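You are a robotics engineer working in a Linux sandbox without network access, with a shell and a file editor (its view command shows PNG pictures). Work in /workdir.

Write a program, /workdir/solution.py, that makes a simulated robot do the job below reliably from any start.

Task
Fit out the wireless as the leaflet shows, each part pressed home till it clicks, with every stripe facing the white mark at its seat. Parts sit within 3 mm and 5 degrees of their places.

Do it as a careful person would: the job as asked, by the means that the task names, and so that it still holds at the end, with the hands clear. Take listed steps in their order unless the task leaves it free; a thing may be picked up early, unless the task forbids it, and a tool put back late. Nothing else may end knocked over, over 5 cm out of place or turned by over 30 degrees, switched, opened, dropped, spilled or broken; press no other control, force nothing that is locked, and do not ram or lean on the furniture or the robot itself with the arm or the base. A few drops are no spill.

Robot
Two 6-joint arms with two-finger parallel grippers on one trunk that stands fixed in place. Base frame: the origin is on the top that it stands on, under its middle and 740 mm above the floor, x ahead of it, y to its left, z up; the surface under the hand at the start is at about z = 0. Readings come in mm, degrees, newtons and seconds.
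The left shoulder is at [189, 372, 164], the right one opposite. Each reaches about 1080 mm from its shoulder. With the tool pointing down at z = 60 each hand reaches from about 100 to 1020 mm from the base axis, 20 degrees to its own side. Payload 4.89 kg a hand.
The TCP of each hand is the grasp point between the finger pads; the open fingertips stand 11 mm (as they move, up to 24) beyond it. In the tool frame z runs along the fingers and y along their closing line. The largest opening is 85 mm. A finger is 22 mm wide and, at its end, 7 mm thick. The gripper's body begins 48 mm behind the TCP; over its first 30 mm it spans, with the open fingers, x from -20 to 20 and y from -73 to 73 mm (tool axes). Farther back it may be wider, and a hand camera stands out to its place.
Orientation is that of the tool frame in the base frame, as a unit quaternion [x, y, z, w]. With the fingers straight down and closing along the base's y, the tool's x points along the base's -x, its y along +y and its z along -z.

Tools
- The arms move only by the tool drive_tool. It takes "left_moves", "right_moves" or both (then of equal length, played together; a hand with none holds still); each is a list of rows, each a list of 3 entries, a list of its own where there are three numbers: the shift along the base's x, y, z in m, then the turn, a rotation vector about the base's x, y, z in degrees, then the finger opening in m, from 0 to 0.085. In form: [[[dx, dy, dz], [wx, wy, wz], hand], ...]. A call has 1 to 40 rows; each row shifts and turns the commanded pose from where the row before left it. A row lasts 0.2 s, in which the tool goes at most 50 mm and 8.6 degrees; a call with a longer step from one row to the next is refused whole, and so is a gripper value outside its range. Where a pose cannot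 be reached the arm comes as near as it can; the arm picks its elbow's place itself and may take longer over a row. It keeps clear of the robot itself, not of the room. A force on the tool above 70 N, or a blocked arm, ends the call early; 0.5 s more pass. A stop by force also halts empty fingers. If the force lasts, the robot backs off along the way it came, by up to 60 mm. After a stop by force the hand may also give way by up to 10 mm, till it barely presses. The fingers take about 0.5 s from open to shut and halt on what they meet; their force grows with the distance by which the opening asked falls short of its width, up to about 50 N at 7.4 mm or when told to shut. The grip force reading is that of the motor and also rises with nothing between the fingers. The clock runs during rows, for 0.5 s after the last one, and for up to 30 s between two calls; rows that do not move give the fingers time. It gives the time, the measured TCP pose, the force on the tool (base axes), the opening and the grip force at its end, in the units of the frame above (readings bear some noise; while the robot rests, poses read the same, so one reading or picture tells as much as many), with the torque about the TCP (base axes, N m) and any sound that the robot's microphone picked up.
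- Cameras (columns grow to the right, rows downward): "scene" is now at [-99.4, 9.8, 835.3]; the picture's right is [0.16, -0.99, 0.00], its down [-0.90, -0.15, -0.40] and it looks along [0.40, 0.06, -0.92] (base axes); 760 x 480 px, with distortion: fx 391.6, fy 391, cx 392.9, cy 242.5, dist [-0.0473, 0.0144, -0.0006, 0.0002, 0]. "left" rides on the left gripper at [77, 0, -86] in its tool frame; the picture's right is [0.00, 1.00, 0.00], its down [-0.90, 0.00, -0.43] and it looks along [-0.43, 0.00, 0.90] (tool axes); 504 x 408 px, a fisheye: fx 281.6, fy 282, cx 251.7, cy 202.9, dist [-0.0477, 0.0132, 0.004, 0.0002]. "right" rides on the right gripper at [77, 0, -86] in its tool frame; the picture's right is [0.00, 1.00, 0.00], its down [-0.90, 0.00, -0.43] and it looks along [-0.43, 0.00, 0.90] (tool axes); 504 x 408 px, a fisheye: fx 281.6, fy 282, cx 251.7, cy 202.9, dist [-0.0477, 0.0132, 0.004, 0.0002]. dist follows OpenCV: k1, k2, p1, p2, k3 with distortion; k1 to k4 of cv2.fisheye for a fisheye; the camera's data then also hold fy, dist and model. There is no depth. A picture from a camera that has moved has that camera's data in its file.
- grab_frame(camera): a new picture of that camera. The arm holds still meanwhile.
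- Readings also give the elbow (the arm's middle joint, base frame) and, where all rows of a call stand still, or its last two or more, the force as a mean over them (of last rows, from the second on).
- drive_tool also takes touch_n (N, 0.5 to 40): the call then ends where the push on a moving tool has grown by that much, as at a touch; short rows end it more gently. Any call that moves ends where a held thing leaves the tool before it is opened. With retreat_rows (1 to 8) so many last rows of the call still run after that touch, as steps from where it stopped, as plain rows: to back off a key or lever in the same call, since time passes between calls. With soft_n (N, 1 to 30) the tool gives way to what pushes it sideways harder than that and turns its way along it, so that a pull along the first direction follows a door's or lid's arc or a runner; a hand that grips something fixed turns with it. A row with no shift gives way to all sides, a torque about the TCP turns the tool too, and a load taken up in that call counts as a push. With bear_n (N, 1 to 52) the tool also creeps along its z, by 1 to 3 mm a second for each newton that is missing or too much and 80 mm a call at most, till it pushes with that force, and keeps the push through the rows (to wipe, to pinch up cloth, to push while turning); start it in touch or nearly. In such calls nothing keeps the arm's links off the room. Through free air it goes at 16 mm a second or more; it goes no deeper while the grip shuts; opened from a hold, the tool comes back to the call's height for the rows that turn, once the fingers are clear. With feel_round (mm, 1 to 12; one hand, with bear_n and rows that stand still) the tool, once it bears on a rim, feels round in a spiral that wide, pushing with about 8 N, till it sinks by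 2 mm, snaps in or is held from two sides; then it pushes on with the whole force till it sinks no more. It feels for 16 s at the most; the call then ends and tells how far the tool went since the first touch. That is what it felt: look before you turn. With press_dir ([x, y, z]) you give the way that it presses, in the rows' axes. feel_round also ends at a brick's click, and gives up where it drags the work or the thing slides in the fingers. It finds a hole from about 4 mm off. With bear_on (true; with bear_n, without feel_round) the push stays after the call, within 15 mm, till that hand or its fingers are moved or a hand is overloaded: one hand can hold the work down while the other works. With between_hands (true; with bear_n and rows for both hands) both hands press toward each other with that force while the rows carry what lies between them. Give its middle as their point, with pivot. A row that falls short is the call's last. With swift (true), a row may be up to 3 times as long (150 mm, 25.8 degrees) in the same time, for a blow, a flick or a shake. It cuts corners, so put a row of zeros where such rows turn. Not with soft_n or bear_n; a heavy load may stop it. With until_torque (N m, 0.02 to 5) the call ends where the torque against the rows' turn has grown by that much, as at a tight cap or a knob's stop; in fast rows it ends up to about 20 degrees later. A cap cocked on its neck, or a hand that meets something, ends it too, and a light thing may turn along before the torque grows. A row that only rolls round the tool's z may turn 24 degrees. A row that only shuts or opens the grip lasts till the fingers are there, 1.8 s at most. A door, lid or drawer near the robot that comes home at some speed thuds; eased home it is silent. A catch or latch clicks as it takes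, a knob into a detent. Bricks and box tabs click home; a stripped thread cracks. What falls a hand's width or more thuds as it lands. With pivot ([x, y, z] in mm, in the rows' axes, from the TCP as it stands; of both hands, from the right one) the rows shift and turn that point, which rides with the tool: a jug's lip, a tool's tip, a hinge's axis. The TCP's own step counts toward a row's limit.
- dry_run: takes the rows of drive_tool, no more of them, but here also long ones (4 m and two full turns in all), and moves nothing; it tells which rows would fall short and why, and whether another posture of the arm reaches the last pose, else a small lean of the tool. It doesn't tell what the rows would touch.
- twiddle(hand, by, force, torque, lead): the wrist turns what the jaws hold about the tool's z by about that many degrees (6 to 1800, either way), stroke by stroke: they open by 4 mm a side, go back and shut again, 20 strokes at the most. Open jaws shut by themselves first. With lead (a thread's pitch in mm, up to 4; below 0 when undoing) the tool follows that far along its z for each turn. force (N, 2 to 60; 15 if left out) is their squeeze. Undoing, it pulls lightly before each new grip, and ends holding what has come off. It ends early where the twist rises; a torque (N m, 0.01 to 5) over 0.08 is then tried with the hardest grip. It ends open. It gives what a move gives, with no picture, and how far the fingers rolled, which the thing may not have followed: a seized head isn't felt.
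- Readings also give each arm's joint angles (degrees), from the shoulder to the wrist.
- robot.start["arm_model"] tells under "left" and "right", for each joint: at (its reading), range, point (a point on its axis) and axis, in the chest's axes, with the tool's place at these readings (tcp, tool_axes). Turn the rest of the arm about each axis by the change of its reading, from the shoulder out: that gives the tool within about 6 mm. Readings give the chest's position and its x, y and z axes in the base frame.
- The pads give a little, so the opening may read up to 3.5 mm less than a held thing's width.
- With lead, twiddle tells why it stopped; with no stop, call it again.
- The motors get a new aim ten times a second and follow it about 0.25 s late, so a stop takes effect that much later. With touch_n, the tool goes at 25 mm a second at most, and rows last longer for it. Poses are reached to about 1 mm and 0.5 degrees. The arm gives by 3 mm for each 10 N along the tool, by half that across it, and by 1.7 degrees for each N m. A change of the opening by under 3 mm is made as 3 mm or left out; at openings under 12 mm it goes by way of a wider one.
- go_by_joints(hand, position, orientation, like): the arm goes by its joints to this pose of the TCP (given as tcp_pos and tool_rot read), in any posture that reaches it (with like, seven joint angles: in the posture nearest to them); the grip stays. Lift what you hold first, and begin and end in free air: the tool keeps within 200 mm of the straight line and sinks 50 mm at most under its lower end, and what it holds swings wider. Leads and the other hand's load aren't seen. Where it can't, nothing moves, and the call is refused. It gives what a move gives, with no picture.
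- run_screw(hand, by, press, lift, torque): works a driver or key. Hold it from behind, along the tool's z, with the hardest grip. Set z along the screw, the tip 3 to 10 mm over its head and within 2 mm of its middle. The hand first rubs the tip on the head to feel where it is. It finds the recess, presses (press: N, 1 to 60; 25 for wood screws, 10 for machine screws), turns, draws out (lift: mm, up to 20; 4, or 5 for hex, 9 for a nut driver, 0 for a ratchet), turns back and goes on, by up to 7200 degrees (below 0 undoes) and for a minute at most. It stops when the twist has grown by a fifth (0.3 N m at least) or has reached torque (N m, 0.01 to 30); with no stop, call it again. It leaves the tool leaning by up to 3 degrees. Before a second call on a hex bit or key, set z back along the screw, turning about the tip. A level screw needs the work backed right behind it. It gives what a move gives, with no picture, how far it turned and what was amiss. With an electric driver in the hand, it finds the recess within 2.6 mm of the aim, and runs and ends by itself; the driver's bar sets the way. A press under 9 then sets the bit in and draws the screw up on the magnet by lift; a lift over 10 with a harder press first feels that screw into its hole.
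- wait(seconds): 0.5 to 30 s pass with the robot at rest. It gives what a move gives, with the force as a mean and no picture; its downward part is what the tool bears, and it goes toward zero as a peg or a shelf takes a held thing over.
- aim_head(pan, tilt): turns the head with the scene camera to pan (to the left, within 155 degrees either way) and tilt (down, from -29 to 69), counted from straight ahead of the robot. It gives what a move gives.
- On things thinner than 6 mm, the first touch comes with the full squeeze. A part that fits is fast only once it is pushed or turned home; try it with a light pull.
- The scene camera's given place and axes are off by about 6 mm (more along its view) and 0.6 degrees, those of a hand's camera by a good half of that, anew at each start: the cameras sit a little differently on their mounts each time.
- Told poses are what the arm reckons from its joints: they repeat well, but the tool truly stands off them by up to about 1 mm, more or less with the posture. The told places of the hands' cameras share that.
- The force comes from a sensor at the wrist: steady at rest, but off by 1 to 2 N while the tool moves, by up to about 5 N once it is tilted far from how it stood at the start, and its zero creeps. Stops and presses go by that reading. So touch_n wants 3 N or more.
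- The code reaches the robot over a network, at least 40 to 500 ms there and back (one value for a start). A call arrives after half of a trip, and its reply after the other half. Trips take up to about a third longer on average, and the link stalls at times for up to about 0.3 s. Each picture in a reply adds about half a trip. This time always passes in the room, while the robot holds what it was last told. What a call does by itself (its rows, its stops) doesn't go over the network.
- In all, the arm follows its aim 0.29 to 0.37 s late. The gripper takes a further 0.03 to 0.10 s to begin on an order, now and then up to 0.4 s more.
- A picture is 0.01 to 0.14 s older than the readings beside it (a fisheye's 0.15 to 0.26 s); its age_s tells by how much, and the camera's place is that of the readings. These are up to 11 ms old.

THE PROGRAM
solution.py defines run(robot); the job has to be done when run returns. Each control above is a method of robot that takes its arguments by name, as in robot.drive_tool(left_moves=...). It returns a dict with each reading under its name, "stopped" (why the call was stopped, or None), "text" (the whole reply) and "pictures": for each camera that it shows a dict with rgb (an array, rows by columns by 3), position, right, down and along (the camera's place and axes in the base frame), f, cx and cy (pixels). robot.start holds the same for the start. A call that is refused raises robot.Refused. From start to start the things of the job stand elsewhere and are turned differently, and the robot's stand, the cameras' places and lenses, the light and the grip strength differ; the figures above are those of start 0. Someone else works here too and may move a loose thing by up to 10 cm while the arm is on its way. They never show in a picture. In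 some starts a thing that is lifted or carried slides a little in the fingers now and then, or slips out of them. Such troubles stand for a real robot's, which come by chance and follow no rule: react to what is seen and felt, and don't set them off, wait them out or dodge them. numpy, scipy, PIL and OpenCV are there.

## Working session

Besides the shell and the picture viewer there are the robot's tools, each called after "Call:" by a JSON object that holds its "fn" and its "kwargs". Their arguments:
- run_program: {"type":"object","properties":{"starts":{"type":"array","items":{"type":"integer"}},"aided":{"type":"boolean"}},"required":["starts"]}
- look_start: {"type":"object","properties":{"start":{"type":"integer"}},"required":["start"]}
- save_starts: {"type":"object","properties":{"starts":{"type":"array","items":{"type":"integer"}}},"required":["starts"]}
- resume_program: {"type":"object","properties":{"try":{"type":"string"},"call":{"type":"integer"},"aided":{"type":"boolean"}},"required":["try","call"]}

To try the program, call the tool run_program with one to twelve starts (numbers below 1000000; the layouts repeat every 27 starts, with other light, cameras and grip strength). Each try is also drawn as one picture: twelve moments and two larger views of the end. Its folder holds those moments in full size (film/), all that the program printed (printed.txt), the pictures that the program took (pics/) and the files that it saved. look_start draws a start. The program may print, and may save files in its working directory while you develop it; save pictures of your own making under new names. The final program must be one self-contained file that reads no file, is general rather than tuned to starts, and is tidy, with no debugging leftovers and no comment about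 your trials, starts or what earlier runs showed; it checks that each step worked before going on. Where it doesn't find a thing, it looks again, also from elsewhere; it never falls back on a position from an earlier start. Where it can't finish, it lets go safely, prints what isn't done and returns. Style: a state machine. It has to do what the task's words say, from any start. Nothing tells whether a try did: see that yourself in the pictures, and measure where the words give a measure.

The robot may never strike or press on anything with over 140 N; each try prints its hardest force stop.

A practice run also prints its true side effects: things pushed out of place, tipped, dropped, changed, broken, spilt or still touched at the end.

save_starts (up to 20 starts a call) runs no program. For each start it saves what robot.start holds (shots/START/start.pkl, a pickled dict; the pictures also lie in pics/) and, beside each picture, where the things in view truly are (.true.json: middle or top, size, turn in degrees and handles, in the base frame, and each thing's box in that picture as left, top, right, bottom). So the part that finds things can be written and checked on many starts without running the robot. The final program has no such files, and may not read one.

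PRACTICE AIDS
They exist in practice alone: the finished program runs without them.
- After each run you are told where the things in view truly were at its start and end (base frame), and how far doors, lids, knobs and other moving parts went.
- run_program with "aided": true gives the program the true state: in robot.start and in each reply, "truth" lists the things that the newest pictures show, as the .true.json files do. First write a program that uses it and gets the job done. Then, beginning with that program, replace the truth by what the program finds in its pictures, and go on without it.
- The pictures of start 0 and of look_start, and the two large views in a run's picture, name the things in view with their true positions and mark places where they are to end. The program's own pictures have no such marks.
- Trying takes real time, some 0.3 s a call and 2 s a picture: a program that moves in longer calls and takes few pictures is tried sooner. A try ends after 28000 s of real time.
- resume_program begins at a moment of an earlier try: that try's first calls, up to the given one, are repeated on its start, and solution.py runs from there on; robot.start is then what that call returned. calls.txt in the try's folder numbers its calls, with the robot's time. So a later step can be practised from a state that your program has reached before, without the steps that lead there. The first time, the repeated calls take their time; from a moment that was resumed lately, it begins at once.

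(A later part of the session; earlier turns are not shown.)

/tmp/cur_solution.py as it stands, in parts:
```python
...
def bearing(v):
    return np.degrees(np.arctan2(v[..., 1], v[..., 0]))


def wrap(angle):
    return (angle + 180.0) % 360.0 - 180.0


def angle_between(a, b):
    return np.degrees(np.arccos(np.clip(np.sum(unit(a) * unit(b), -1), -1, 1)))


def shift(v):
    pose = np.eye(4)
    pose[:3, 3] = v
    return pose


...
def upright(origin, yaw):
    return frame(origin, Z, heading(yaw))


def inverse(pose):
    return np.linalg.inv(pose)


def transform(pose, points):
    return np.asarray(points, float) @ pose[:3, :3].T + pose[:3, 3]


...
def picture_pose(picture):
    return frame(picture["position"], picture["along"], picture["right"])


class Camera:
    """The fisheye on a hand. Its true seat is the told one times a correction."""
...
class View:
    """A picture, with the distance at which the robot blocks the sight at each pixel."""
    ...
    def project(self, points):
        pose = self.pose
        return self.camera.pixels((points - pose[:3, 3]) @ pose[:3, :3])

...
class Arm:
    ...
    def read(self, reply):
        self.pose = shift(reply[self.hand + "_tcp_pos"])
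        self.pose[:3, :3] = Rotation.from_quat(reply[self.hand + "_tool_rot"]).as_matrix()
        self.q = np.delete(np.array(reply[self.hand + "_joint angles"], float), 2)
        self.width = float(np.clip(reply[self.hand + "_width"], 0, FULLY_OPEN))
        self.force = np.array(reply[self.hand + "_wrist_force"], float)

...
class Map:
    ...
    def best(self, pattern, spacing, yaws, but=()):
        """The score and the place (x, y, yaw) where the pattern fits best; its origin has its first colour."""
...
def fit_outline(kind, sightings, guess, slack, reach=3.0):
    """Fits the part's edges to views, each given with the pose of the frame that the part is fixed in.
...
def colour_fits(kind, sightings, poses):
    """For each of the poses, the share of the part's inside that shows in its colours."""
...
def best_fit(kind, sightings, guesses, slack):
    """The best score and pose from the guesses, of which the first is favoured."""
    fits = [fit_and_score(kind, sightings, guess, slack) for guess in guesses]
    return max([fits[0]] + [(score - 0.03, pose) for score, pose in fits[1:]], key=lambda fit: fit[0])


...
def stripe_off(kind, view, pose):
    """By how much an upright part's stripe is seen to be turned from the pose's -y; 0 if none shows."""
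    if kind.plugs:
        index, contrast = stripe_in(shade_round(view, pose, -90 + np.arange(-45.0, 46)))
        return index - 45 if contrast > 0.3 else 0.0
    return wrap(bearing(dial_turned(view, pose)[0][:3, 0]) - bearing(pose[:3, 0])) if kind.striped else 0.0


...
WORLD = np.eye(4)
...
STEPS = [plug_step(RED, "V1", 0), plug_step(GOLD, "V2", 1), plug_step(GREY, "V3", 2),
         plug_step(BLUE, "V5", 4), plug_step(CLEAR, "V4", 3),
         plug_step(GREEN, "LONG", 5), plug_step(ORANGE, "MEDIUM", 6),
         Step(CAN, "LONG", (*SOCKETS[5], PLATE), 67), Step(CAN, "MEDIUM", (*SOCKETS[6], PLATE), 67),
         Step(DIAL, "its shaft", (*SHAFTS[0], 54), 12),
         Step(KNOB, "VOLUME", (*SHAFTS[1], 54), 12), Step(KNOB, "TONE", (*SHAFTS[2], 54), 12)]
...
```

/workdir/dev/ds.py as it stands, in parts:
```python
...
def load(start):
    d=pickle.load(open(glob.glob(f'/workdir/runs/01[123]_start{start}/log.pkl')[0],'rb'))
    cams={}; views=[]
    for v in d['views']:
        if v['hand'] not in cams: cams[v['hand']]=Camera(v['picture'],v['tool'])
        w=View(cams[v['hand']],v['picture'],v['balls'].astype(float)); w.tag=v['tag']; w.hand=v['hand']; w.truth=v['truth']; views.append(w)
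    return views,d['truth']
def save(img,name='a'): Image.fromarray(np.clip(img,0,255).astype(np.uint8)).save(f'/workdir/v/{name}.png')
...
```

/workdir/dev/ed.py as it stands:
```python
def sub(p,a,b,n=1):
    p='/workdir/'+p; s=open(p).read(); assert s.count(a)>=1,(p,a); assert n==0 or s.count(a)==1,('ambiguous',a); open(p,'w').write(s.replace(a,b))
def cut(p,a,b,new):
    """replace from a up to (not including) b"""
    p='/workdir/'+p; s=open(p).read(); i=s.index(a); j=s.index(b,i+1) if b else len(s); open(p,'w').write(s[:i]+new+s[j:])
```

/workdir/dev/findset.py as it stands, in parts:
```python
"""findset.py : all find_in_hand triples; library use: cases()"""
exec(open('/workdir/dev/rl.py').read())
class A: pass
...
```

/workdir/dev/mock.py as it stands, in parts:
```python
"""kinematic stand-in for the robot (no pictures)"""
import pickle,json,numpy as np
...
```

Call:
{"fn": "run_program", "kwargs": {"starts": [139,140,141,142,143,144,145,146]}}

```text
start 139: the program ran to its end; ended at 1290 s after 623 calls; force stops 0; side effects: none; picture: runs/037_start139/film.png
truly, at the start (base frame, mm): wireless case middle [308.0, 97.0, 33.0], turned 9.0 degrees; red valve middle [271.0, 273.0, 15.0], turned 46.0 degrees; gold valve middle [491.0, 320.0, 15.0], turned 134.0 degrees; grey valve middle [193.0, 604.0, 18.0], turned 141.0 degrees; clear valve middle [335.0, -294.0, 19.0], turned -97.0 degrees; blue valve middle [96.0, -171.0, 17.0], turned -158.0 degrees; green coil middle [334.0, 447.0, 15.0], turned -29.0 degrees; screening can middle [413.0, 334.0, 22.0], turned 143.0 degrees; orange coil middle [428.0, -350.0, 15.0], turned -14.0 degrees; screening can middle [407.0, -73.0, 22.0], turned 4.0 degrees; fluted knob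 middle [462.0, 420.0, 9.0], turned 31.0 degrees; fluted knob middle [417.0, -133.0, 9.0], turned -143.0 degrees; tuning dial middle [429.0, -214.0, 11.0], turned 68.0 degrees; wireless leaflet middle [626.0, 116.0, 133.0], turned -91.0 degrees; long valve rack middle [232.0, 472.0, 11.0], turned -98.0 degrees
truly, at the end (base frame, mm): wireless case middle [308.0, 98.0, 33.0], turned 9.0 degrees; red valve middle [181.0, 131.0, 97.0], turned 9.0 degrees; gold valve middle [241.0, 140.0, 101.0], turned 9.0 degrees; grey valve middle [300.0, 149.0, 104.0], turned 10.0 degrees; clear valve middle [359.0, 158.0, 107.0], turned 9.0 degrees; blue valve middle [419.0, 167.0, 102.0], turned 8.0 degrees; screening can middle [433.0, 76.0, 88.0], turned 149.0 degrees; screening can middle [196.0, 40.0, 88.0], turned 79.0 degrees; fluted knob middle [374.0, 62.0, 63.0], turned -78.0 degrees; fluted knob middle [256.0, 44.0, 63.0], turned -125.0 degrees; tuning dial middle [314.0, 58.0, 65.0], turned 9.0 degrees; wireless leaflet middle [626.0, 116.0, 133.0], turned -91.0 degrees; short valve rack middle [145.0, -139.0, 11.0], turned -93.0 degrees
truly, parts that move: coffer lid turns from 0 (shut) to 100 (open) degrees: -0 at the start, -0 to -0 on the way, -0 at the end
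pass_to_top: the hands can't meet

start 140: the program ran to its end; ended at 1320 s after 615 calls; force stops 0; side effects: none; picture: runs/037_start140/film.png
truly, at the start (base frame, mm): wireless case middle [253.0, 50.0, 33.0], turned 15.0 degrees; red valve middle [335.0, 261.0, 15.0], turned 72.0 degrees; gold valve middle [281.0, 183.0, 15.0], turned -77.0 degrees; grey valve middle [329.0, 468.0, 18.0], turned -47.0 degrees; clear valve middle [441.0, -178.0, 19.0], turned 9.0 degrees; blue valve middle [367.0, -142.0, 17.0], turned -4.0 degrees; green coil middle [431.0, 354.0, 16.0], turned 21.0 degrees; screening can middle [142.0, 531.0, 22.0], turned 52.0 degrees; orange coil middle [198.0, -411.0, 15.0], turned 96.0 degrees; screening can middle [301.0, -194.0, 22.0], turned 89.0 degrees; fluted knob middle [93.0, 255.0, 9.0], turned -173.0 degrees; fluted knob middle [456.0, -381.0, 9.0], turned -22.0 degrees; tuning dial middle [363.0, -307.0, 11.0], turned -105.0 degrees; coffer lid middle [595.0, -425.0, 59.0], turned to -0.0 degrees (shut 0.0, open 100.0); spares coffer middle [596.0, -425.0, 28.0], turned -84.0 degrees; wireless leaflet middle [582.0, 9.0, 133.0], turned -90.0 degrees
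truly, at the end (base frame, mm): wireless case middle [253.0, 50.0, 33.0], turned 15.0 degrees; red valve middle [123.0, 69.0, 97.0], turned 16.0 degrees; gold valve middle [181.0, 85.0, 101.0], turned 15.0 degrees; grey valve middle [239.0, 100.0, 104.0], turned 16.0 degrees; clear valve middle [297.0, 116.0, 107.0], turned 15.0 degrees; blue valve middle [354.0, 132.0, 102.0], turned 16.0 degrees; screening can middle [379.0, 44.0, 88.0], turned 35.0 degrees; orange coil middle [379.0, 44.0, 84.0], turned 14.0 degrees; screening can middle [147.0, -20.0, 88.0], turned 26.0 degrees; fluted knob middle [207.0, -9.0, 63.0], turned -160.0 degrees; fluted knob middle [322.0, 23.0, 63.0], turned 26.0 degrees; tuning dial middle [263.0, 12.0, 65.0], turned 16.0 degrees; wireless leaflet middle [582.0, 9.0, 133.0], turned -90.0 degrees
truly, parts that move: coffer lid turns from 0 (shut) to 100 (open) degrees: -0 at the start, -0 to -0 on the way, -0 at the end
lower: the case is not where it was

start 141: the program ran to its end; ended at 1180 s after 596 calls; force stops 0; side effects: none; picture: runs/037_start141/film.png
truly, at the start (base frame, mm): wireless case middle [344.0, -186.0, 33.0], turned -91.0 degrees; red valve middle [170.0, 336.0, 15.0], turned 67.0 degrees; gold valve middle [390.0, 234.0, 15.0], turned -77.0 degrees; grey valve middle [162.0, 262.0, 18.0], turned 161.0 degrees; clear valve middle [500.0, -406.0, 19.0], turned 169.0 degrees; blue valve middle [323.0, -486.0, 17.0], turned 179.0 degrees; green coil middle [336.0, 92.0, 15.0], turned 37.0 degrees; screening can middle [141.0, 167.0, 22.0], turned 76.0 degrees; orange coil middle [619.0, -480.0, 15.0], turned 82.0 degrees; screening can middle [340.0, -410.0, 22.0],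 turned 58.0 degrees; fluted knob middle [143.0, 22.0, 9.0], turned -122.0 degrees; fluted knob middle [174.0, -341.0, 9.0], turned 120.0 degrees; tuning dial middle [409.0, -519.0, 11.0], turned 33.0 degrees; coffer lid middle [646.0, -625.0, 59.0], turned to -0.0 degrees (shut 0.0, open 100.0); spares coffer middle [646.0, -625.0, 28.0], turned -84.0 degrees; wireless leaflet middle [629.0, -85.0, 133.0], turned -90.0 degrees
truly, at the end (base frame, mm): wireless case middle [344.0, -186.0, 33.0], turned -91.0 degrees; red valve middle [398.0, -67.0, 97.0], turned -91.0 degrees; gold valve middle [397.0, -127.0, 101.0], turned -91.0 degrees; grey valve middle [396.0, -187.0, 104.0], turned -91.0 degrees; clear valve middle [395.0, -247.0, 107.0], turned -91.0 degrees; blue valve middle [394.0, -307.0, 102.0], turned -91.0 degrees; screening can middle [306.0, -65.0, 88.0], turned -22.0 degrees; screening can middle [302.0, -305.0, 88.0], turned 9.0 degrees; fluted knob middle [300.0, -125.0, 63.0], turned -148.0 degrees; fluted knob middle [298.0, -245.0, 63.0], turned 126.0 degrees; tuning dial middle [304.0, -185.0, 65.0], turned -91.0 degrees; short valve rack middle [266.0, -465.0, 11.0], turned -90.0 degrees
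truly, parts that move: coffer lid turns from 0 (shut) to 100 (open) degrees: -0 at the start, -0 to -0 on the way, -0 at the end

start 142: the program ran to its end; ended at 1494 s after 694 calls; force stops 0; side effects: none; picture: runs/037_start142/film.png
truly, at the start (base frame, mm): wireless case middle [273.0, -178.0, 33.0], turned 91.0 degrees; red valve middle [385.0, 130.0, 15.0], turned -50.0 degrees; gold valve middle [208.0, 119.0, 15.0], turned 163.0 degrees; grey valve middle [173.0, 261.0, 18.0], turned -146.0 degrees; clear valve middle [536.0, -577.0, 19.0], turned -161.0 degrees; blue valve middle [482.0, -149.0, 17.0], turned 79.0 degrees; green coil middle [273.0, 311.0, 15.0], turned 49.0 degrees; screening can middle [403.0, 38.0, 22.0], turned 18.0 degrees; orange coil middle [482.0, -304.0, 15.0], turned 115.0 degrees; screening can middle [387.0, -466.0, 22.0], turned -68.0 degrees; fluted knob middle [431.0, 179.0, 9.0], turned 17.0 degrees; fluted knob middle [186.0, -572.0, 9.0], turned 123.0 degrees; tuning dial middle [295.0, -614.0, 11.0], turned 87.0 degrees; wireless leaflet middle [625.0, -165.0, 133.0], turned -90.0 degrees; short valve rack middle [266.0, -465.0, 11.0], turned -90.0 degrees; coffer lid middle [646.0, -625.0, 59.0], turned to -0.0 degrees (shut 0.0, open 100.0)
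truly, at the end (base frame, mm): wireless case middle [272.0, -178.0, 33.0], turned 91.0 degrees; red valve middle [222.0, -299.0, 97.0], turned 91.0 degrees; gold valve middle [221.0, -239.0, 101.0], turned 91.0 degrees; grey valve middle [220.0, -179.0, 104.0], turned 91.0 degrees; clear valve middle [219.0, -119.0, 107.0], turned 90.0 degrees; blue valve middle [218.0, -59.0, 102.0], turned 91.0 degrees; screening can middle [310.0, -57.0, 88.0], turned -109.0 degrees; screening can middle [314.0, -297.0, 88.0], turned 121.0 degrees; fluted knob middle [318.0, -237.0, 63.0], turned 5.0 degrees; fluted knob middle [316.0, -117.0, 63.0], turned -52.0 degrees; tuning dial middle [312.0, -177.0, 65.0], turned 91.0 degrees; wireless leaflet middle [625.0, -165.0, 133.0], turned -90.0 degrees; long valve rack middle [266.0, 150.0, 11.0], turned -90.0 degrees
truly, parts that move: coffer lid turns from 0 (shut) to 100 (open) degrees: -0 at the start, -0 to -0 on the way, -0 at the end

start 143: the program ran to its end; ended at 1374 s after 612 calls; force stops 0; side effects: none; picture: runs/037_start143/film.png
truly, at the start (base frame, mm): wireless case middle [336.0, 35.0, 33.0], turned -90.0 degrees; red valve middle [352.0, 317.0, 15.0], turned 122.0 degrees; gold valve middle [350.0, 453.0, 15.0], turned 161.0 degrees; grey valve middle [174.0, 135.0, 18.0], turned -131.0 degrees; clear valve middle [424.0, -392.0, 19.0], turned -169.0 degrees; blue valve middle [159.0, -84.0, 17.0], turned 142.0 degrees; green coil middle [484.0, 233.0, 15.0], turned 169.0 degrees; screening can middle [60.0, 253.0, 22.0], turned 147.0 degrees; orange coil middle [448.0, -187.0, 15.0], turned -24.0 degrees; screening can middle [488.0, -91.0, 22.0], turned 4.0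 degrees; fluted knob middle [340.0, 254.0, 9.0], turned 117.0 degrees; fluted knob middle [456.0, -276.0, 9.0], turned 72.0 degrees; tuning dial middle [110.0, -243.0, 11.0], turned 129.0 degrees; coffer lid middle [645.0, -425.0, 59.0], turned to -0.0 degrees (shut 0.0, open 100.0); spares coffer middle [646.0, -425.0, 28.0], turned -84.0 degrees; wireless leaflet middle [625.0, 35.0, 133.0], turned -90.0 degrees
truly, at the end (base frame, mm): wireless case middle [336.0, 35.0, 33.0], turned -90.0 degrees; red valve middle [388.0, 155.0, 97.0], turned -90.0 degrees; gold valve middle [388.0, 95.0, 101.0], turned -90.0 degrees; grey valve middle [388.0, 35.0, 104.0], turned -90.0 degrees; clear valve middle [388.0, -25.0, 107.0], turned -91.0 degrees; blue valve middle [388.0, -85.0, 102.0], turned -90.0 degrees; screening can middle [296.0, 155.0, 88.0], turned -120.0 degrees; screening can middle [296.0, -85.0, 88.0], turned 150.0 degrees; fluted knob middle [291.0, 95.0, 63.0], turned 82.0 degrees; fluted knob middle [291.0, -25.0, 63.0], turned 40.0 degrees; tuning dial middle [296.0, 35.0, 65.0], turned -92.0 degrees; wireless leaflet middle [625.0, 35.0, 133.0], turned -90.0 degrees; short valve rack middle [266.0, -265.0, 11.0], turned -90.0 degrees
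truly, parts that move: coffer lid turns from 0 (shut) to 100 (open) degrees: -0 at the start, -0 to -0 on the way, -0 at the end
pass_to_top: the can is not plainly seen in the hand

start 144: the program ran to its end; ended at 1248 s after 625 calls; force stops 0; side effects: none; picture: runs/037_start144/film.png
truly, at the start (base frame, mm): wireless case middle [391.0, -46.0, 33.0], turned -86.0 degrees; red valve middle [181.0, 228.0, 15.0], turned 94.0 degrees; gold valve middle [427.0, 390.0, 15.0], turned -33.0 degrees; grey valve middle [222.0, 398.0, 18.0], turned 156.0 degrees; clear valve middle [136.0, -102.0, 19.0], turned -105.0 degrees; blue valve middle [438.0, -515.0, 17.0], turned -87.0 degrees; green coil middle [424.0, 280.0, 15.0], turned 116.0 degrees; screening can middle [421.0, 186.0, 22.0], turned -73.0 degrees; orange coil middle [542.0, -306.0, 15.0], turned -55.0 degrees; screening can middle [402.0, -295.0, 22.0], turned 146.0 degrees; fluted knob middle [353.0, 284.0, 9.0], turned -64.0 degrees; fluted knob middle [196.0, -249.0, 9.0], turned 155.0 degrees; tuning dial middle [320.0, -466.0, 11.0], turned -110.0 degrees; wireless leaflet middle [626.0, -21.0, 133.0], turned -91.0 degrees; long valve rack middle [266.0, 300.0, 11.0], turned -90.0 degrees; coffer lid middle [645.0, -475.0, 59.0], turned to -0.0 degrees (shut 0.0, open 100.0)
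truly, at the end (base frame, mm): wireless case middle [391.0, -46.0, 33.0], turned -86.0 degrees; red valve middle [433.0, 78.0, 97.0], turned -86.0 degrees; gold valve middle [438.0, 18.0, 101.0], turned -87.0 degrees; grey valve middle [442.0, -42.0, 104.0], turned -86.0 degrees; clear valve middle [447.0, -101.0, 107.0], turned -86.0 degrees; blue valve middle [451.0, -161.0, 102.0], turned -87.0 degrees; screening can middle [342.0, 71.0, 88.0], turned -106.0 degrees; screening can middle [360.0, -168.0, 88.0], turned 144.0 degrees; fluted knob middle [341.0, 11.0, 63.0], turned -38.0 degrees; fluted knob middle [350.0, -109.0, 63.0], turned -169.0 degrees; tuning dial middle [351.0, -49.0, 65.0], turned -87.0 degrees; wireless leaflet middle [626.0, -21.0, 133.0], turned -91.0 degrees; short valve rack middle [266.0, -315.0, 11.0], turned -90.0 degrees
truly, parts that move: coffer lid turns from 0 (shut) to 100 (open) degrees: -0 at the start, -0 to -0 on the way, -0 at the end
grasp: the fingers missed the orange coil

start 145: the program ran to its end; ended at 1249 s after 581 calls; force stops 0; side effects: none; picture: runs/037_start145/film.png
truly, at the start (base frame, mm): wireless case middle [336.0, 35.0, 33.0], turned -90.0 degrees; red valve middle [378.0, 346.0, 15.0], turned 103.0 degrees; gold valve middle [188.0, 300.0, 15.0], turned 46.0 degrees; grey valve middle [168.0, 244.0, 18.0], turned 107.0 degrees; clear valve middle [450.0, -178.0, 19.0], turned -83.0 degrees; blue valve middle [198.0, -132.0, 17.0], turned -179.0 degrees; green coil middle [488.0, 298.0, 15.0], turned 99.0 degrees; screening can middle [377.0, 262.0, 22.0], turned 29.0 degrees; orange coil middle [506.0, -298.0, 15.0], turned -151.0 degrees; screening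 can middle [343.0, -186.0, 22.0], turned -178.0 degrees; fluted knob middle [499.0, 355.0, 9.0], turned 107.0 degrees; fluted knob middle [376.0, -285.0, 9.0], turned 77.0 degrees; tuning dial middle [153.0, -272.0, 11.0], turned -7.0 degrees; wireless leaflet middle [630.0, 30.0, 133.0], turned -90.0 degrees; long valve rack middle [277.0, 371.0, 11.0], turned -86.0 degrees; coffer lid middle [645.0, -425.0, 59.0], turned to -0.0 degrees (shut 0.0, open 100.0)
truly, at the end (base frame, mm): wireless case middle [336.0, 35.0, 33.0], turned -90.0 degrees; red valve middle [388.0, 155.0, 97.0], turned -89.0 degrees; gold valve middle [388.0, 95.0, 101.0], turned -90.0 degrees; grey valve middle [388.0, 35.0, 104.0], turned -90.0 degrees; clear valve middle [388.0, -25.0, 107.0], turned -90.0 degrees; blue valve middle [388.0, -85.0, 102.0], turned -89.0 degrees; screening can middle [296.0, 155.0, 88.0], turned 9.0 degrees; screening can middle [296.0, -85.0, 88.0], turned 149.0 degrees; fluted knob middle [291.0, 95.0, 63.0], turned 6.0 degrees; fluted knob middle [291.0, -25.0, 63.0], turned 136.0 degrees; tuning dial middle [296.0, 35.0, 65.0], turned -89.0 degrees; wireless leaflet middle [630.0, 30.0, 133.0], turned -90.0 degrees
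truly, parts that move: coffer lid turns from 0 (shut) to 100 (open) degrees: -0 at the start, -0 to -0 on the way, -0 at the end

start 146: the program ran to its end; ended at 1275 s after 610 calls; force stops 0; side effects: none; picture: runs/037_start146/film.png
truly, at the start (base frame, mm): wireless case middle [342.0, -164.0, 33.0], turned -86.0 degrees; red valve middle [183.0, -130.0, 15.0], turned -16.0 degrees; gold valve middle [239.0, 325.0, 15.0], turned 110.0 degrees; grey valve middle [179.0, 149.0, 18.0], turned -166.0 degrees; clear valve middle [59.0, -208.0, 19.0], turned 175.0 degrees; blue valve middle [434.0, -577.0, 17.0], turned -108.0 degrees; green coil middle [82.0, 249.0, 15.0], turned 96.0 degrees; screening can middle [468.0, 235.0, 22.0], turned 22.0 degrees; orange coil middle [410.0, -431.0, 15.0], turned -139.0 degrees; screening can middle [257.0, -616.0, 22.0], turned 144.0 degrees; fluted knob middle [368.0, 103.0, 9.0], turned 11.0 degrees; fluted knob middle [104.0, -304.0, 9.0], turned 101.0 degrees; tuning dial middle [345.0, -658.0, 11.0], turned -17.0 degrees; wireless leaflet middle [633.0, -179.0, 133.0], turned -90.0 degrees; coffer lid middle [645.0, -625.0, 59.0], turned to -0.0 degrees (shut 0.0, open 100.0); spares coffer middle [646.0, -625.0, 28.0], turned -84.0 degrees
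truly, at the end (base frame, mm): wireless case middle [342.0, -164.0, 33.0], turned -86.0 degrees; red valve middle [384.0, -40.0, 97.0], turned -86.0 degrees; gold valve middle [389.0, -100.0, 101.0], turned -86.0 degrees; grey valve middle [394.0, -160.0, 104.0], turned -86.0 degrees; clear valve middle [398.0, -219.0, 107.0], turned -85.0 degrees; blue valve middle [403.0, -279.0, 102.0], turned -85.0 degrees; screening can middle [293.0, -47.0, 88.0], turned -115.0 degrees; screening can middle [311.0, -286.0, 88.0], turned 84.0 degrees; fluted knob middle [292.0, -107.0, 63.0], turned -49.0 degrees; fluted knob middle [302.0, -227.0, 63.0], turned 149.0 degrees; tuning dial middle [302.0, -167.0, 65.0], turned -86.0 degrees; wireless leaflet middle [633.0, -179.0, 133.0], turned -90.0 degrees; short valve rack middle [266.0, -465.0, 11.0], turned -90.0 degrees
truly, parts that move: coffer lid turns from 0 (shut) to 100 (open) degrees: -0 at the start, -0 to -0 on the way, -0 at the end
```

```bash
cd /workdir; ls runs/037_start139 runs/037_start139/film; for d in runs/037*; do echo "== $d"; cat $d/printed.txt; done
```

```text
runs/037_start139:
calls.txt
film
film.png
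pics
printed.txt
solution.py

runs/037_start139/film:
00_0s.png
01_45s.png
02_92s.png
03_150s.png
04_215s.png
05_299s.png
06_421s.png
07_593s.png
08_828s.png
09_970s.png
10_1135s.png
11_1290s.png
== runs/037_start139
pass_to_top: the hands can't meet
== runs/037_start140
lower: the case is not where it was
== runs/037_start141
== runs/037_start142
== runs/037_start143
pass_to_top: the can is not plainly seen in the hand
== runs/037_start144
grasp: the fingers missed the orange coil
== runs/037_start145
== runs/037_start146
```

View /workdir/runs/037_start144/film.png

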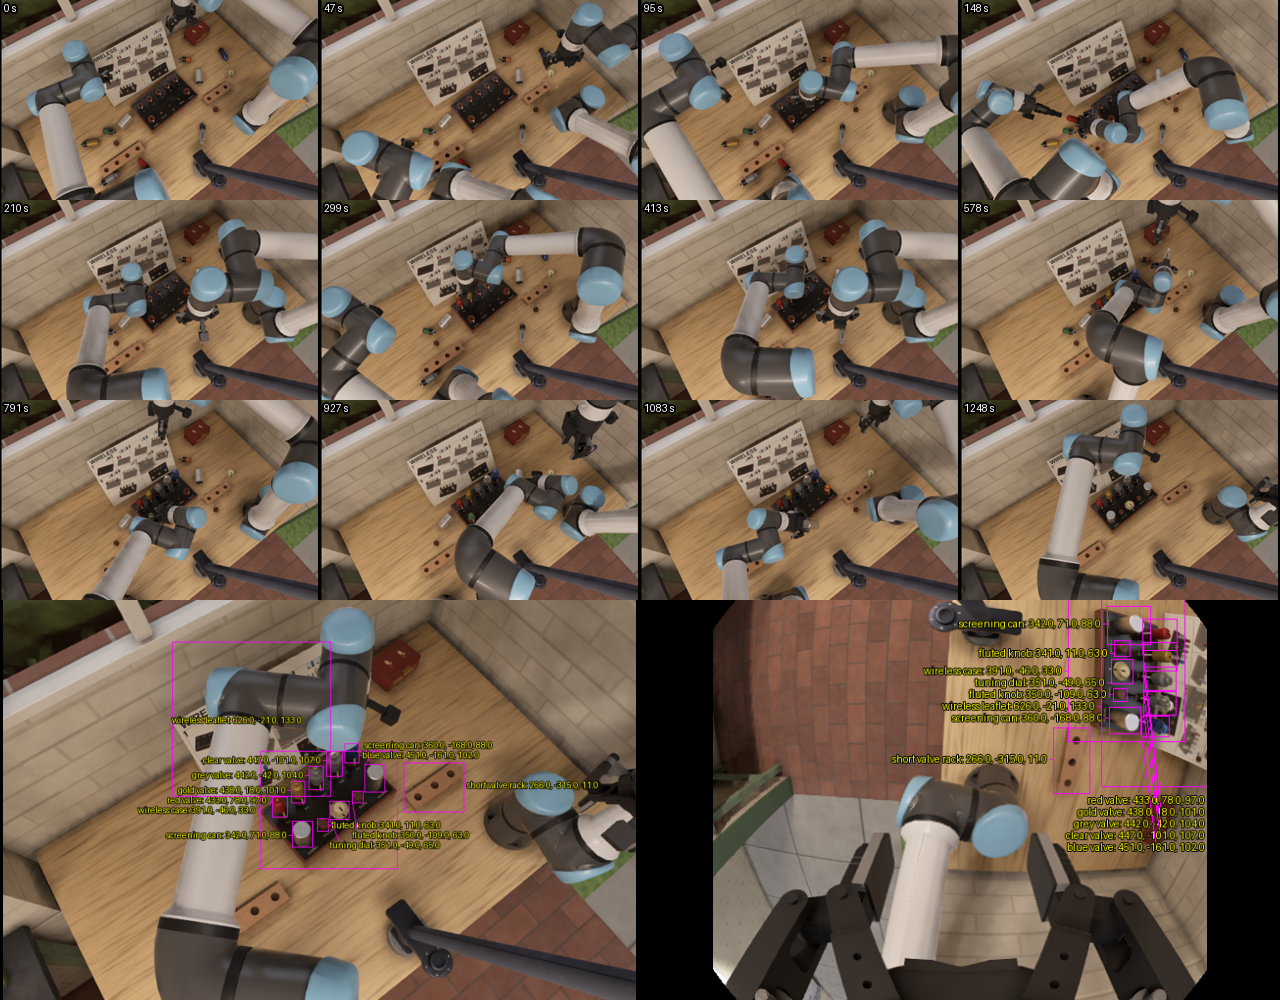

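```bash
cd /workdir && ls runs/037_start144/pics | head; ls runs/037_start144/pics | wc -l; head -c 900 $(ls runs/037_start144/pics/*.json | tail -1); echo; head -12 runs/037_start144/calls.txt | cut -c1-200; cat src/d_camera.py | sed -n 1,130p
```

```text
000_left.json
000_left.png
000_right.json
000_right.png
000_scene.json
000_scene.png
003_left.json
003_left.png
004_right.json
004_right.png
296
{"position": [320.3, -122.3, 258.6], "right": [-0.5826, 0.812, -0.036], "down": [0.7331, 0.544, 0.4083], "along": [0.3511, 0.2115, -0.9122], "f": 281.6, "cx": 251.7, "cy": 202.9, "fy": 282.0, "dist": [-0.0477, 0.0132, 0.004, 0.0002], "model": "fisheye", "age_s": 0.164}
1 1.7 s drive_tool
2 3.0 s drive_tool
3 3.1 s grab_frame
4 3.3 s grab_frame
5 6.0 s drive_tool
6 6.1 s grab_frame
7 8.5 s drive_tool
8 8.6 s grab_frame
9 17.4 s drive_tool
10 19.4 s drive_tool
11 19.5 s grab_frame
12 27.1 s drive_tool


# ---------------------------------------------------------------- cameras

def picture_pose(picture):
    return frame(picture["position"], picture["along"], picture["right"])


class Camera:
    """The fisheye on a hand. Its true seat is the told one times a correction."""

    CLEAR_SIGHT = unit([0.0, -0.25, 1.0])  # the middle of what the fingers leave free

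    def __init__(self, picture, tool):
        self.focal = np.array([picture["f"], picture["fy"]])
        self.centre = np.array([picture["cx"], picture["cy"]])
        self.dist = np.array(picture["dist"], float)
        self.shape = picture["rgb"].shape[:2]
        self.mount = inverse(tool) @ picture_pose(picture)
        self.correction = np.eye(4)
        self.line_of_sight = self.mount[:3, :3] @ self.CLEAR_SIGHT

    def stretch(self, angle):
        k, t = self.dist, angle * angle
        return 1 + t * (k[0] + t * (k[1] + t * (k[2] + t * k[3])))

    def pixels(self, local):
        across = np.hypot(local[..., 0], local[..., 1]) + 1e-9
        angle = np.minimum(np.arctan2(across, local[..., 2]), 1.7)
        return local[..., :2] * (angle * self.stretch(angle) / across)[..., None] * self.focal + self.centre

    def sees(self, pixels, border=3):
        """Whether the pixels lie in the picture, short of its black corners."""
        inside = np.all((pixels > border) & (pixels < np.array(self.shape[::-1]) - 1 - border), -1)
        return inside & (np.linalg.norm(pixels - self.centre, axis=-1) < 290 - border)

    def would_show(self, pose, points, balls, masked):
        """Whether from this pose the points would show, past the balls and outside the masked pixels."""
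        offset, centres = points - pose[:3, 3], balls[:, :3] - pose[:3, 3]
        pixels, along = self.pixels(offset @ pose[:3, :3]), unit(offset) @ centres.T
        hidden = (along > 0) & (np.sum(centres ** 2, 1) - along ** 2 < balls[:, 3] ** 2)
        return self.sees(pixels) & ~hidden.any(1) & (lookup(masked.view(np.uint8), pixels, cv2.INTER_NEAREST) == 0)

    def aims(self, target, distances, sights, yaws):
        """Tool poses that have the target in clear sight, along each of the lines of sight."""
        sight = frame(self.mount[:3, 3], self.line_of_sight, X)
        lines = np.array([frame(target - distance * unit(line), line) for distance in distances for line in sights])
        return (lines[:, None] @ spins(yaws) @ inverse(sight)).reshape(-1, 4, 4)


class View:
    """A picture, with the distance at which the robot blocks the sight at each pixel."""

    def __init__(self, camera, picture, robot_balls):
        self.camera, self.picture = camera, picture
        self.rgb, self.told = picture["rgb"], picture_pose(picture)
        self.layers = {}
        self.blocked = self.shadow(np.concatenate([robot_balls, COLUMN_BALLS]))

    @property
    def pose(self):
        return self.told @ self.camera.correction

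    @property
    def eye(self):
        return self.pose[:3, 3]

    def project(self, points):
        pose = self.pose
        return self.camera.pixels((points - pose[:3, 3]) @ pose[:3, :3])

    def shadow(self, balls):
        depth = np.full(self.camera.shape, 5000, np.uint16)
        offset = balls[:, :3] - self.eye
        distance, pixels = np.linalg.norm(offset, axis=1), self.project(balls[:, :3])
        for i in np.argsort(balls[:, 3] - distance):
            if distance[i] > balls[i, 3] + 10 and offset[i] @ self.pose[:3, 2] > 0:
                size = self.camera.focal[0] * np.arcsin((balls[i, 3] + 1.5) / distance[i]) * 1.05 + 1
                cv2.circle(depth, pixels[i].round().astype(int).tolist(), int(size), int(distance[i]), -1)
        return depth

    def shows(self, points, pixels=None):
        """Whether the points are in the picture and not behind the robot."""
        pixels = self.project(points) if pixels is None else pixels
        blocked = lookup(self.blocked, pixels, cv2.INTER_NEAREST)
        return self.camera.sees(pixels) & (blocked > np.linalg.norm(points - self.eye, axis=-1))

    @cached_property
    def grey(self):
        return np.log(self.rgb.mean(2, dtype=np.float32) + 20)

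    @cached_property
    def colours(self):
        """Brightness, redness and blueness of each pixel, smoothed for finding edges."""
        return cv2.GaussianBlur(self.rgb @ np.float32([[0.25, 1, 0], [0.25, -1, -1], [0.25, 0, 1]]), (0, 0), 0.7)

    @cached_property
    def tones(self):
        """Log brightness, redness and blueness of each pixel, less those of the bench's wood near it."""
        tones = np.log(self.rgb + np.float32(6)) @ np.float32([[1 / 3, 1, 0], [1 / 3, -1, -1], [1 / 3, 0, 1]])
        bench = grid(np.arange(0, 680, 20), np.arange(-600, 600, 20))
        samples = lookup(tones, self.project(bench))[self.shows(bench)]
        samples = samples[np.all(np.abs(samples - WOOD_TONES) < [1.0, 0.14, 0.12], 1)]
        usual = np.median(samples, 0) if len(samples) > 10 else WOOD_TONES
        wood, small = usual, cv2.resize(tones, None, fx=0.25, fy=0.25, interpolation=cv2.INTER_AREA)
        for limits, blur in (([1.0, 0.08, 0.11], 16), ([0.9, 0.055, 0.09], 9), ([0.8, 0.045, 0.08], 5)):
            mask = np.all(np.abs(small - wood) < limits, 2, keepdims=True).astype(np.float32)
            sums = cv2.GaussianBlur(np.concatenate([small * mask, mask], 2), (0, 0), blur)
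            wood = (sums[..., :3] + 0.03 * wood) / (sums[..., 3:] + 0.03)
        glare = (self.rgb[..., :1] > 250) & (tones[..., 2:] < usual[2] + 0.1)  # wood too bright to tell its tones
        return (tones - cv2.resize(wood.astype(np.float32), tones.shape[1::-1])) * np.where(glare, np.float32(0.3), 1)

    def layer(self, colours):
        """How likely each pixel is to have one of the colours."""
        if colours not in self.layers:
            shares = colour_shares(self.tones)
            self.layers[colours] = sum(shares[name] for name in colours.split())
        return self.layers[colours]


WOOD_TONES = np.array([4.95, 0.2, -0.32])


def lookup(image, pixels, how=cv2.INTER_LINEAR):
    """The image's values at pixels of any shape."""
    count = pixels.size // 2
    rows = np.zeros((count // 512 + 1, 512, 2), np.float32)
    rows.reshape(-1, 2)[:count] = pixels.reshape(-1, 2)
    values = cv2.remap(image, rows, None, how, borderMode=cv2.BORDER_REPLICATE)
    return values.reshape((-1,) + image.shape[2:])[:count].reshape(pixels.shape[:-1] + image.shape[2:])
```

```bash
cd /workdir && cat > dev/coils.py <<'E'
"""coils.py RUN "{start:(x,y,yaw)}" : the coils before their cans went on, from the program's pictures and the true case pose"""
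_a=__import__('sys').argv[1:]
exec(open('/workdir/dev/rl.py').read())
import json
cols=[]
for st,(x,y,yaw) in eval(_a[1]).items():
    d=glob.glob(f'/workdir/runs/{_a[0]}_start{st}')[0]; case=upright([x,y,0],yaw); tiles=[]
    for step in STEPS[5:7]:
        k=step.kind; P=case@step.seat; best=None
        for j in sorted(glob.glob(d+'/pics/*t.json')):
            p=json.load(open(j)); eye=np.array(p['position']); e=transform(inverse(P),eye)
            if not 150<np.linalg.norm(e)<330 or angle_between(e,Z)<15 or angle_between(transform(P,Z*35)-eye,p['along'])>30: continue
            p['rgb']=np.array(Image.open(j[:-4]+'png').convert('RGB')); v=View(Camera(p,WORLD),p,np.zeros((0,4)))
            f,share=fit_outline(k,[(v,WORLD)],P,(2,2,2,1,1)); c=colour_fits(k,[(v,WORLD)],f[None])[0]
            s=share+c-abs(wrap(bearing(e)+90))/90+angle_between(e,Z)/100
            if c>.4 and share>.4 and (best is None or s>best[0]): best=(s,v,f,j)
        if best is None: print(st,k.name,'no picture'); tiles.append(np.zeros((300,200,3),np.uint8)); continue
        s,v,f,j=best; print(st,k.name,j[-14:],'off',(inverse(P)@f)[:3,3].round(1),'stripe',round(stripe_off(k,v,f),1))
        c=v.project(transform(P,Z*25)[None])[0]; up=v.project(transform(P,Z*60)[None])[0]-c
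        M=cv2.getRotationMatrix2D(tuple(map(float,c)),float(np.degrees(np.arctan2(up[0],-up[1]))),2.6); M[:,2]+=np.array([100,150])-c
        t=cv2.warpAffine(v.rgb,M,(200,300),flags=cv2.INTER_CUBIC); cv2.putText(t,str(st),(4,16),0,.55,(255,255,0),1); tiles.append(t)
    cols.append(np.vstack(tiles))
Image.fromarray(np.hstack(cols)).save('/workdir/v/a.png')
E
python3 dev/coils.py 037 "{139:(308,98,9),140:(253,50,15),141:(344,-186,-91),142:(272,-178,91),143:(336,35,-90),144:(391,-46,-86),145:(336,35,-90),146:(342,-164,-86)}"
```

```text
139 green coil /392_left.json off [-0.6  1.6 -0. ] stripe 0.0
139 orange coil no picture
140 green coil 417_right.json off [-4.3 -2.4 -1.3] stripe 0.9
140 orange coil 469_right.json off [-3.1  2.4  2.7] stripe -1.0
141 green coil /404_left.json off [-2.4 -0.2 -3.3] stripe -0.8
141 orange coil 515_right.json off [-1.2  0.7  2.2] stripe 0.0
142 green coil /525_left.json off [ 1.3 -0.4 -2.7] stripe 1.7
142 orange coil 593_right.json off [ 1.3 -2.  -0.3] stripe 0.0
143 green coil 386_right.json off [ 3.4 -0.   0.5] stripe 0.0
143 orange coil /444_left.json off [-3.2  0.7 -0.1] stripe 0.0
144 green coil /428_left.json off [ 0.9  0.3 -1.1] stripe -1.1
144 orange coil /498_left.json off [-0.1  1.1 -2.8] stripe -1.0
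145 green coil no picture
145 orange coil no picture
146 green coil /513_left.json off [2.  1.1 1.9] stripe 0.0
146 orange coil 470_right.json off [ 1.2 -0.1 -0.9] stripe 0.3
```

View /workdir/v/a.png

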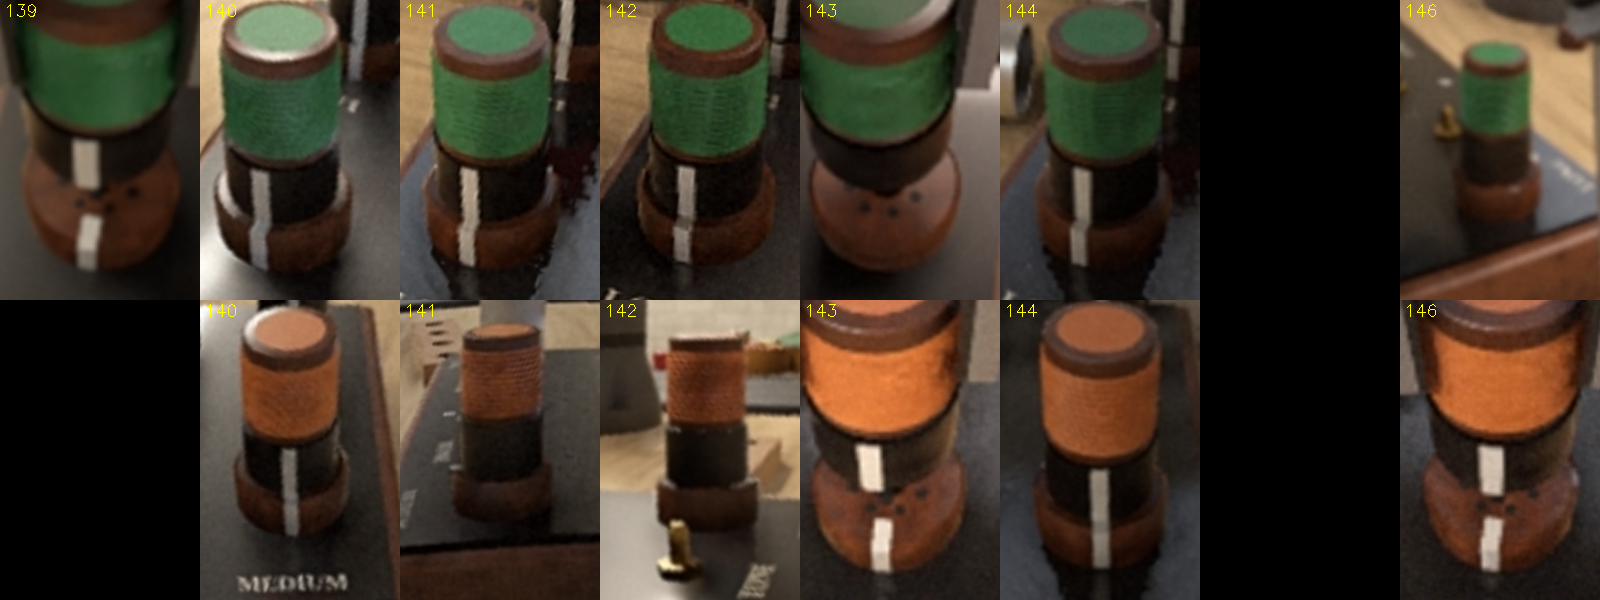

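```bash
cd /workdir && python3 - <<'E'
exec(open('/workdir/dev/ed.py').read())
cut('dev/coils.py',"            if not 150<np","        if best is None:","""            ray=picture_pose(p)[:3,:3]@Camera.CLEAR_SIGHT; miss=min(np.linalg.norm(eye+ray*r-transform(P,Z*35)) for r in (190,230))
            if miss>8 or (best and miss>best[0]): continue
            p['rgb']=np.array(Image.open(j[:-4]+'png').convert('RGB')); v=View(Camera(p,WORLD),p,np.zeros((0,4)))
            f=best_fit(k,[(v,WORLD)],[P@shift([a,0,b]) for a in (0,-4,4) for b in (0,-4,4)],(3,3,3,.5,.5))[1]; best=(miss,v,f,j)
""")
E
python3 dev/coils.py 037 "{139:(308,98,9),140:(253,50,15),141:(344,-186,-91),142:(272,-178,91),143:(336,35,-90),144:(391,-46,-86),145:(336,35,-90),146:(342,-164,-86)}"
```

```text
139 green coil /405_left.json off [-0.5 -1.1  1.2] stripe 0.1
139 orange coil 592_right.json off [7.7 1.3 6.7] stripe 0.0
140 green coil /520_left.json off [-0.4 -2.4 -0.9] stripe 0.0
140 orange coil 469_right.json off [-3.7  5.6  1. ] stripe 0.4
141 green coil /404_left.json off [-3.3  2.  -5.4] stripe -0.8
141 orange coil /462_left.json off [-2.9  2.  -3.1] stripe -0.4
142 green coil /525_left.json off [ 1.3  0.9 -3.4] stripe 0.7
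142 orange coil /577_left.json off [ 1.   3.1 -2.5] stripe -0.4
143 green coil 406_right.json off [ 0.2 -1.9 -4.7] stripe -0.3
143 orange coil /462_left.json off [-2.  -2.1 -1.3] stripe 0.0
144 green coil /428_left.json off [ 0.9  0.9 -2.1] stripe -1.9
144 orange coil /498_left.json off [-0.2  2.8 -3.9] stripe -0.7
145 green coil 499_right.json off [-7.5  0.1  5. ] stripe 0.0
145 orange coil /450_left.json off [ 4.2 -0.3  0.6] stripe 0.7
146 green coil /433_left.json off [0.  0.5 4.7] stripe 0.7
146 orange coil 487_right.json off [ 0.6  1.  -1.7] stripe 0.9
```

View /workdir/v/a.png

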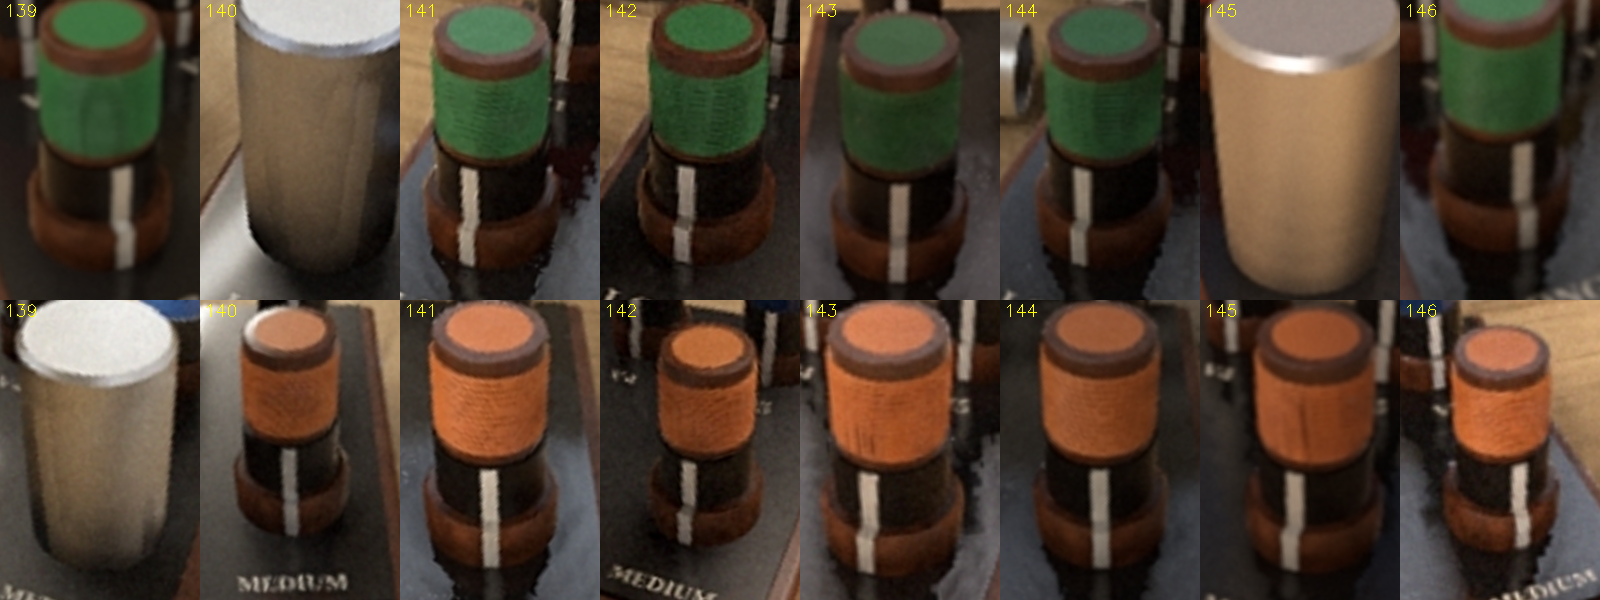

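```bash
cd /workdir && python3 - <<'E'
exec(open('/workdir/dev/ed.py').read())
sub('dev/coils.py',"if miss>8 or (best and miss>best[0]): continue","if miss>12 or best: continue")
E
python3 dev/coils.py 037 "{139:(308,98,9),140:(253,50,15),141:(344,-186,-91),142:(272,-178,91),143:(336,35,-90),144:(391,-46,-86),145:(336,35,-90),146:(342,-164,-86)}"
```

```text
139 green coil /405_left.json off [-0.5 -1.1  1.2] stripe 0.1
139 orange coil 465_right.json off [-0.2 -4.2 -1.1] stripe 2.0
140 green coil 417_right.json off [-4.4 -2.4 -1.5] stripe 1.0
140 orange coil 469_right.json off [-3.7  5.6  1. ] stripe 0.4
141 green coil /404_left.json off [-3.3  2.  -5.4] stripe -0.8
141 orange coil /462_left.json off [-2.9  2.  -3.1] stripe -0.4
142 green coil /525_left.json off [ 1.3  0.9 -3.4] stripe 0.7
142 orange coil /577_left.json off [ 1.   3.1 -2.5] stripe -0.4
143 green coil 406_right.json off [ 0.2 -1.9 -4.7] stripe -0.3
143 orange coil /462_left.json off [-2.  -2.1 -1.3] stripe 0.0
144 green coil /428_left.json off [ 0.9  0.9 -2.1] stripe -1.9
144 orange coil /498_left.json off [-0.2  2.8 -3.9] stripe -0.7
145 green coil 395_right.json off [ 4.6 -3.5  3.1] stripe 0.5
145 orange coil /450_left.json off [ 4.2 -0.3  0.6] stripe 0.7
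146 green coil /433_left.json off [0.  0.5 4.7] stripe 0.7
146 orange coil 487_right.json off [ 0.6  1.  -1.7] stripe 0.9
```

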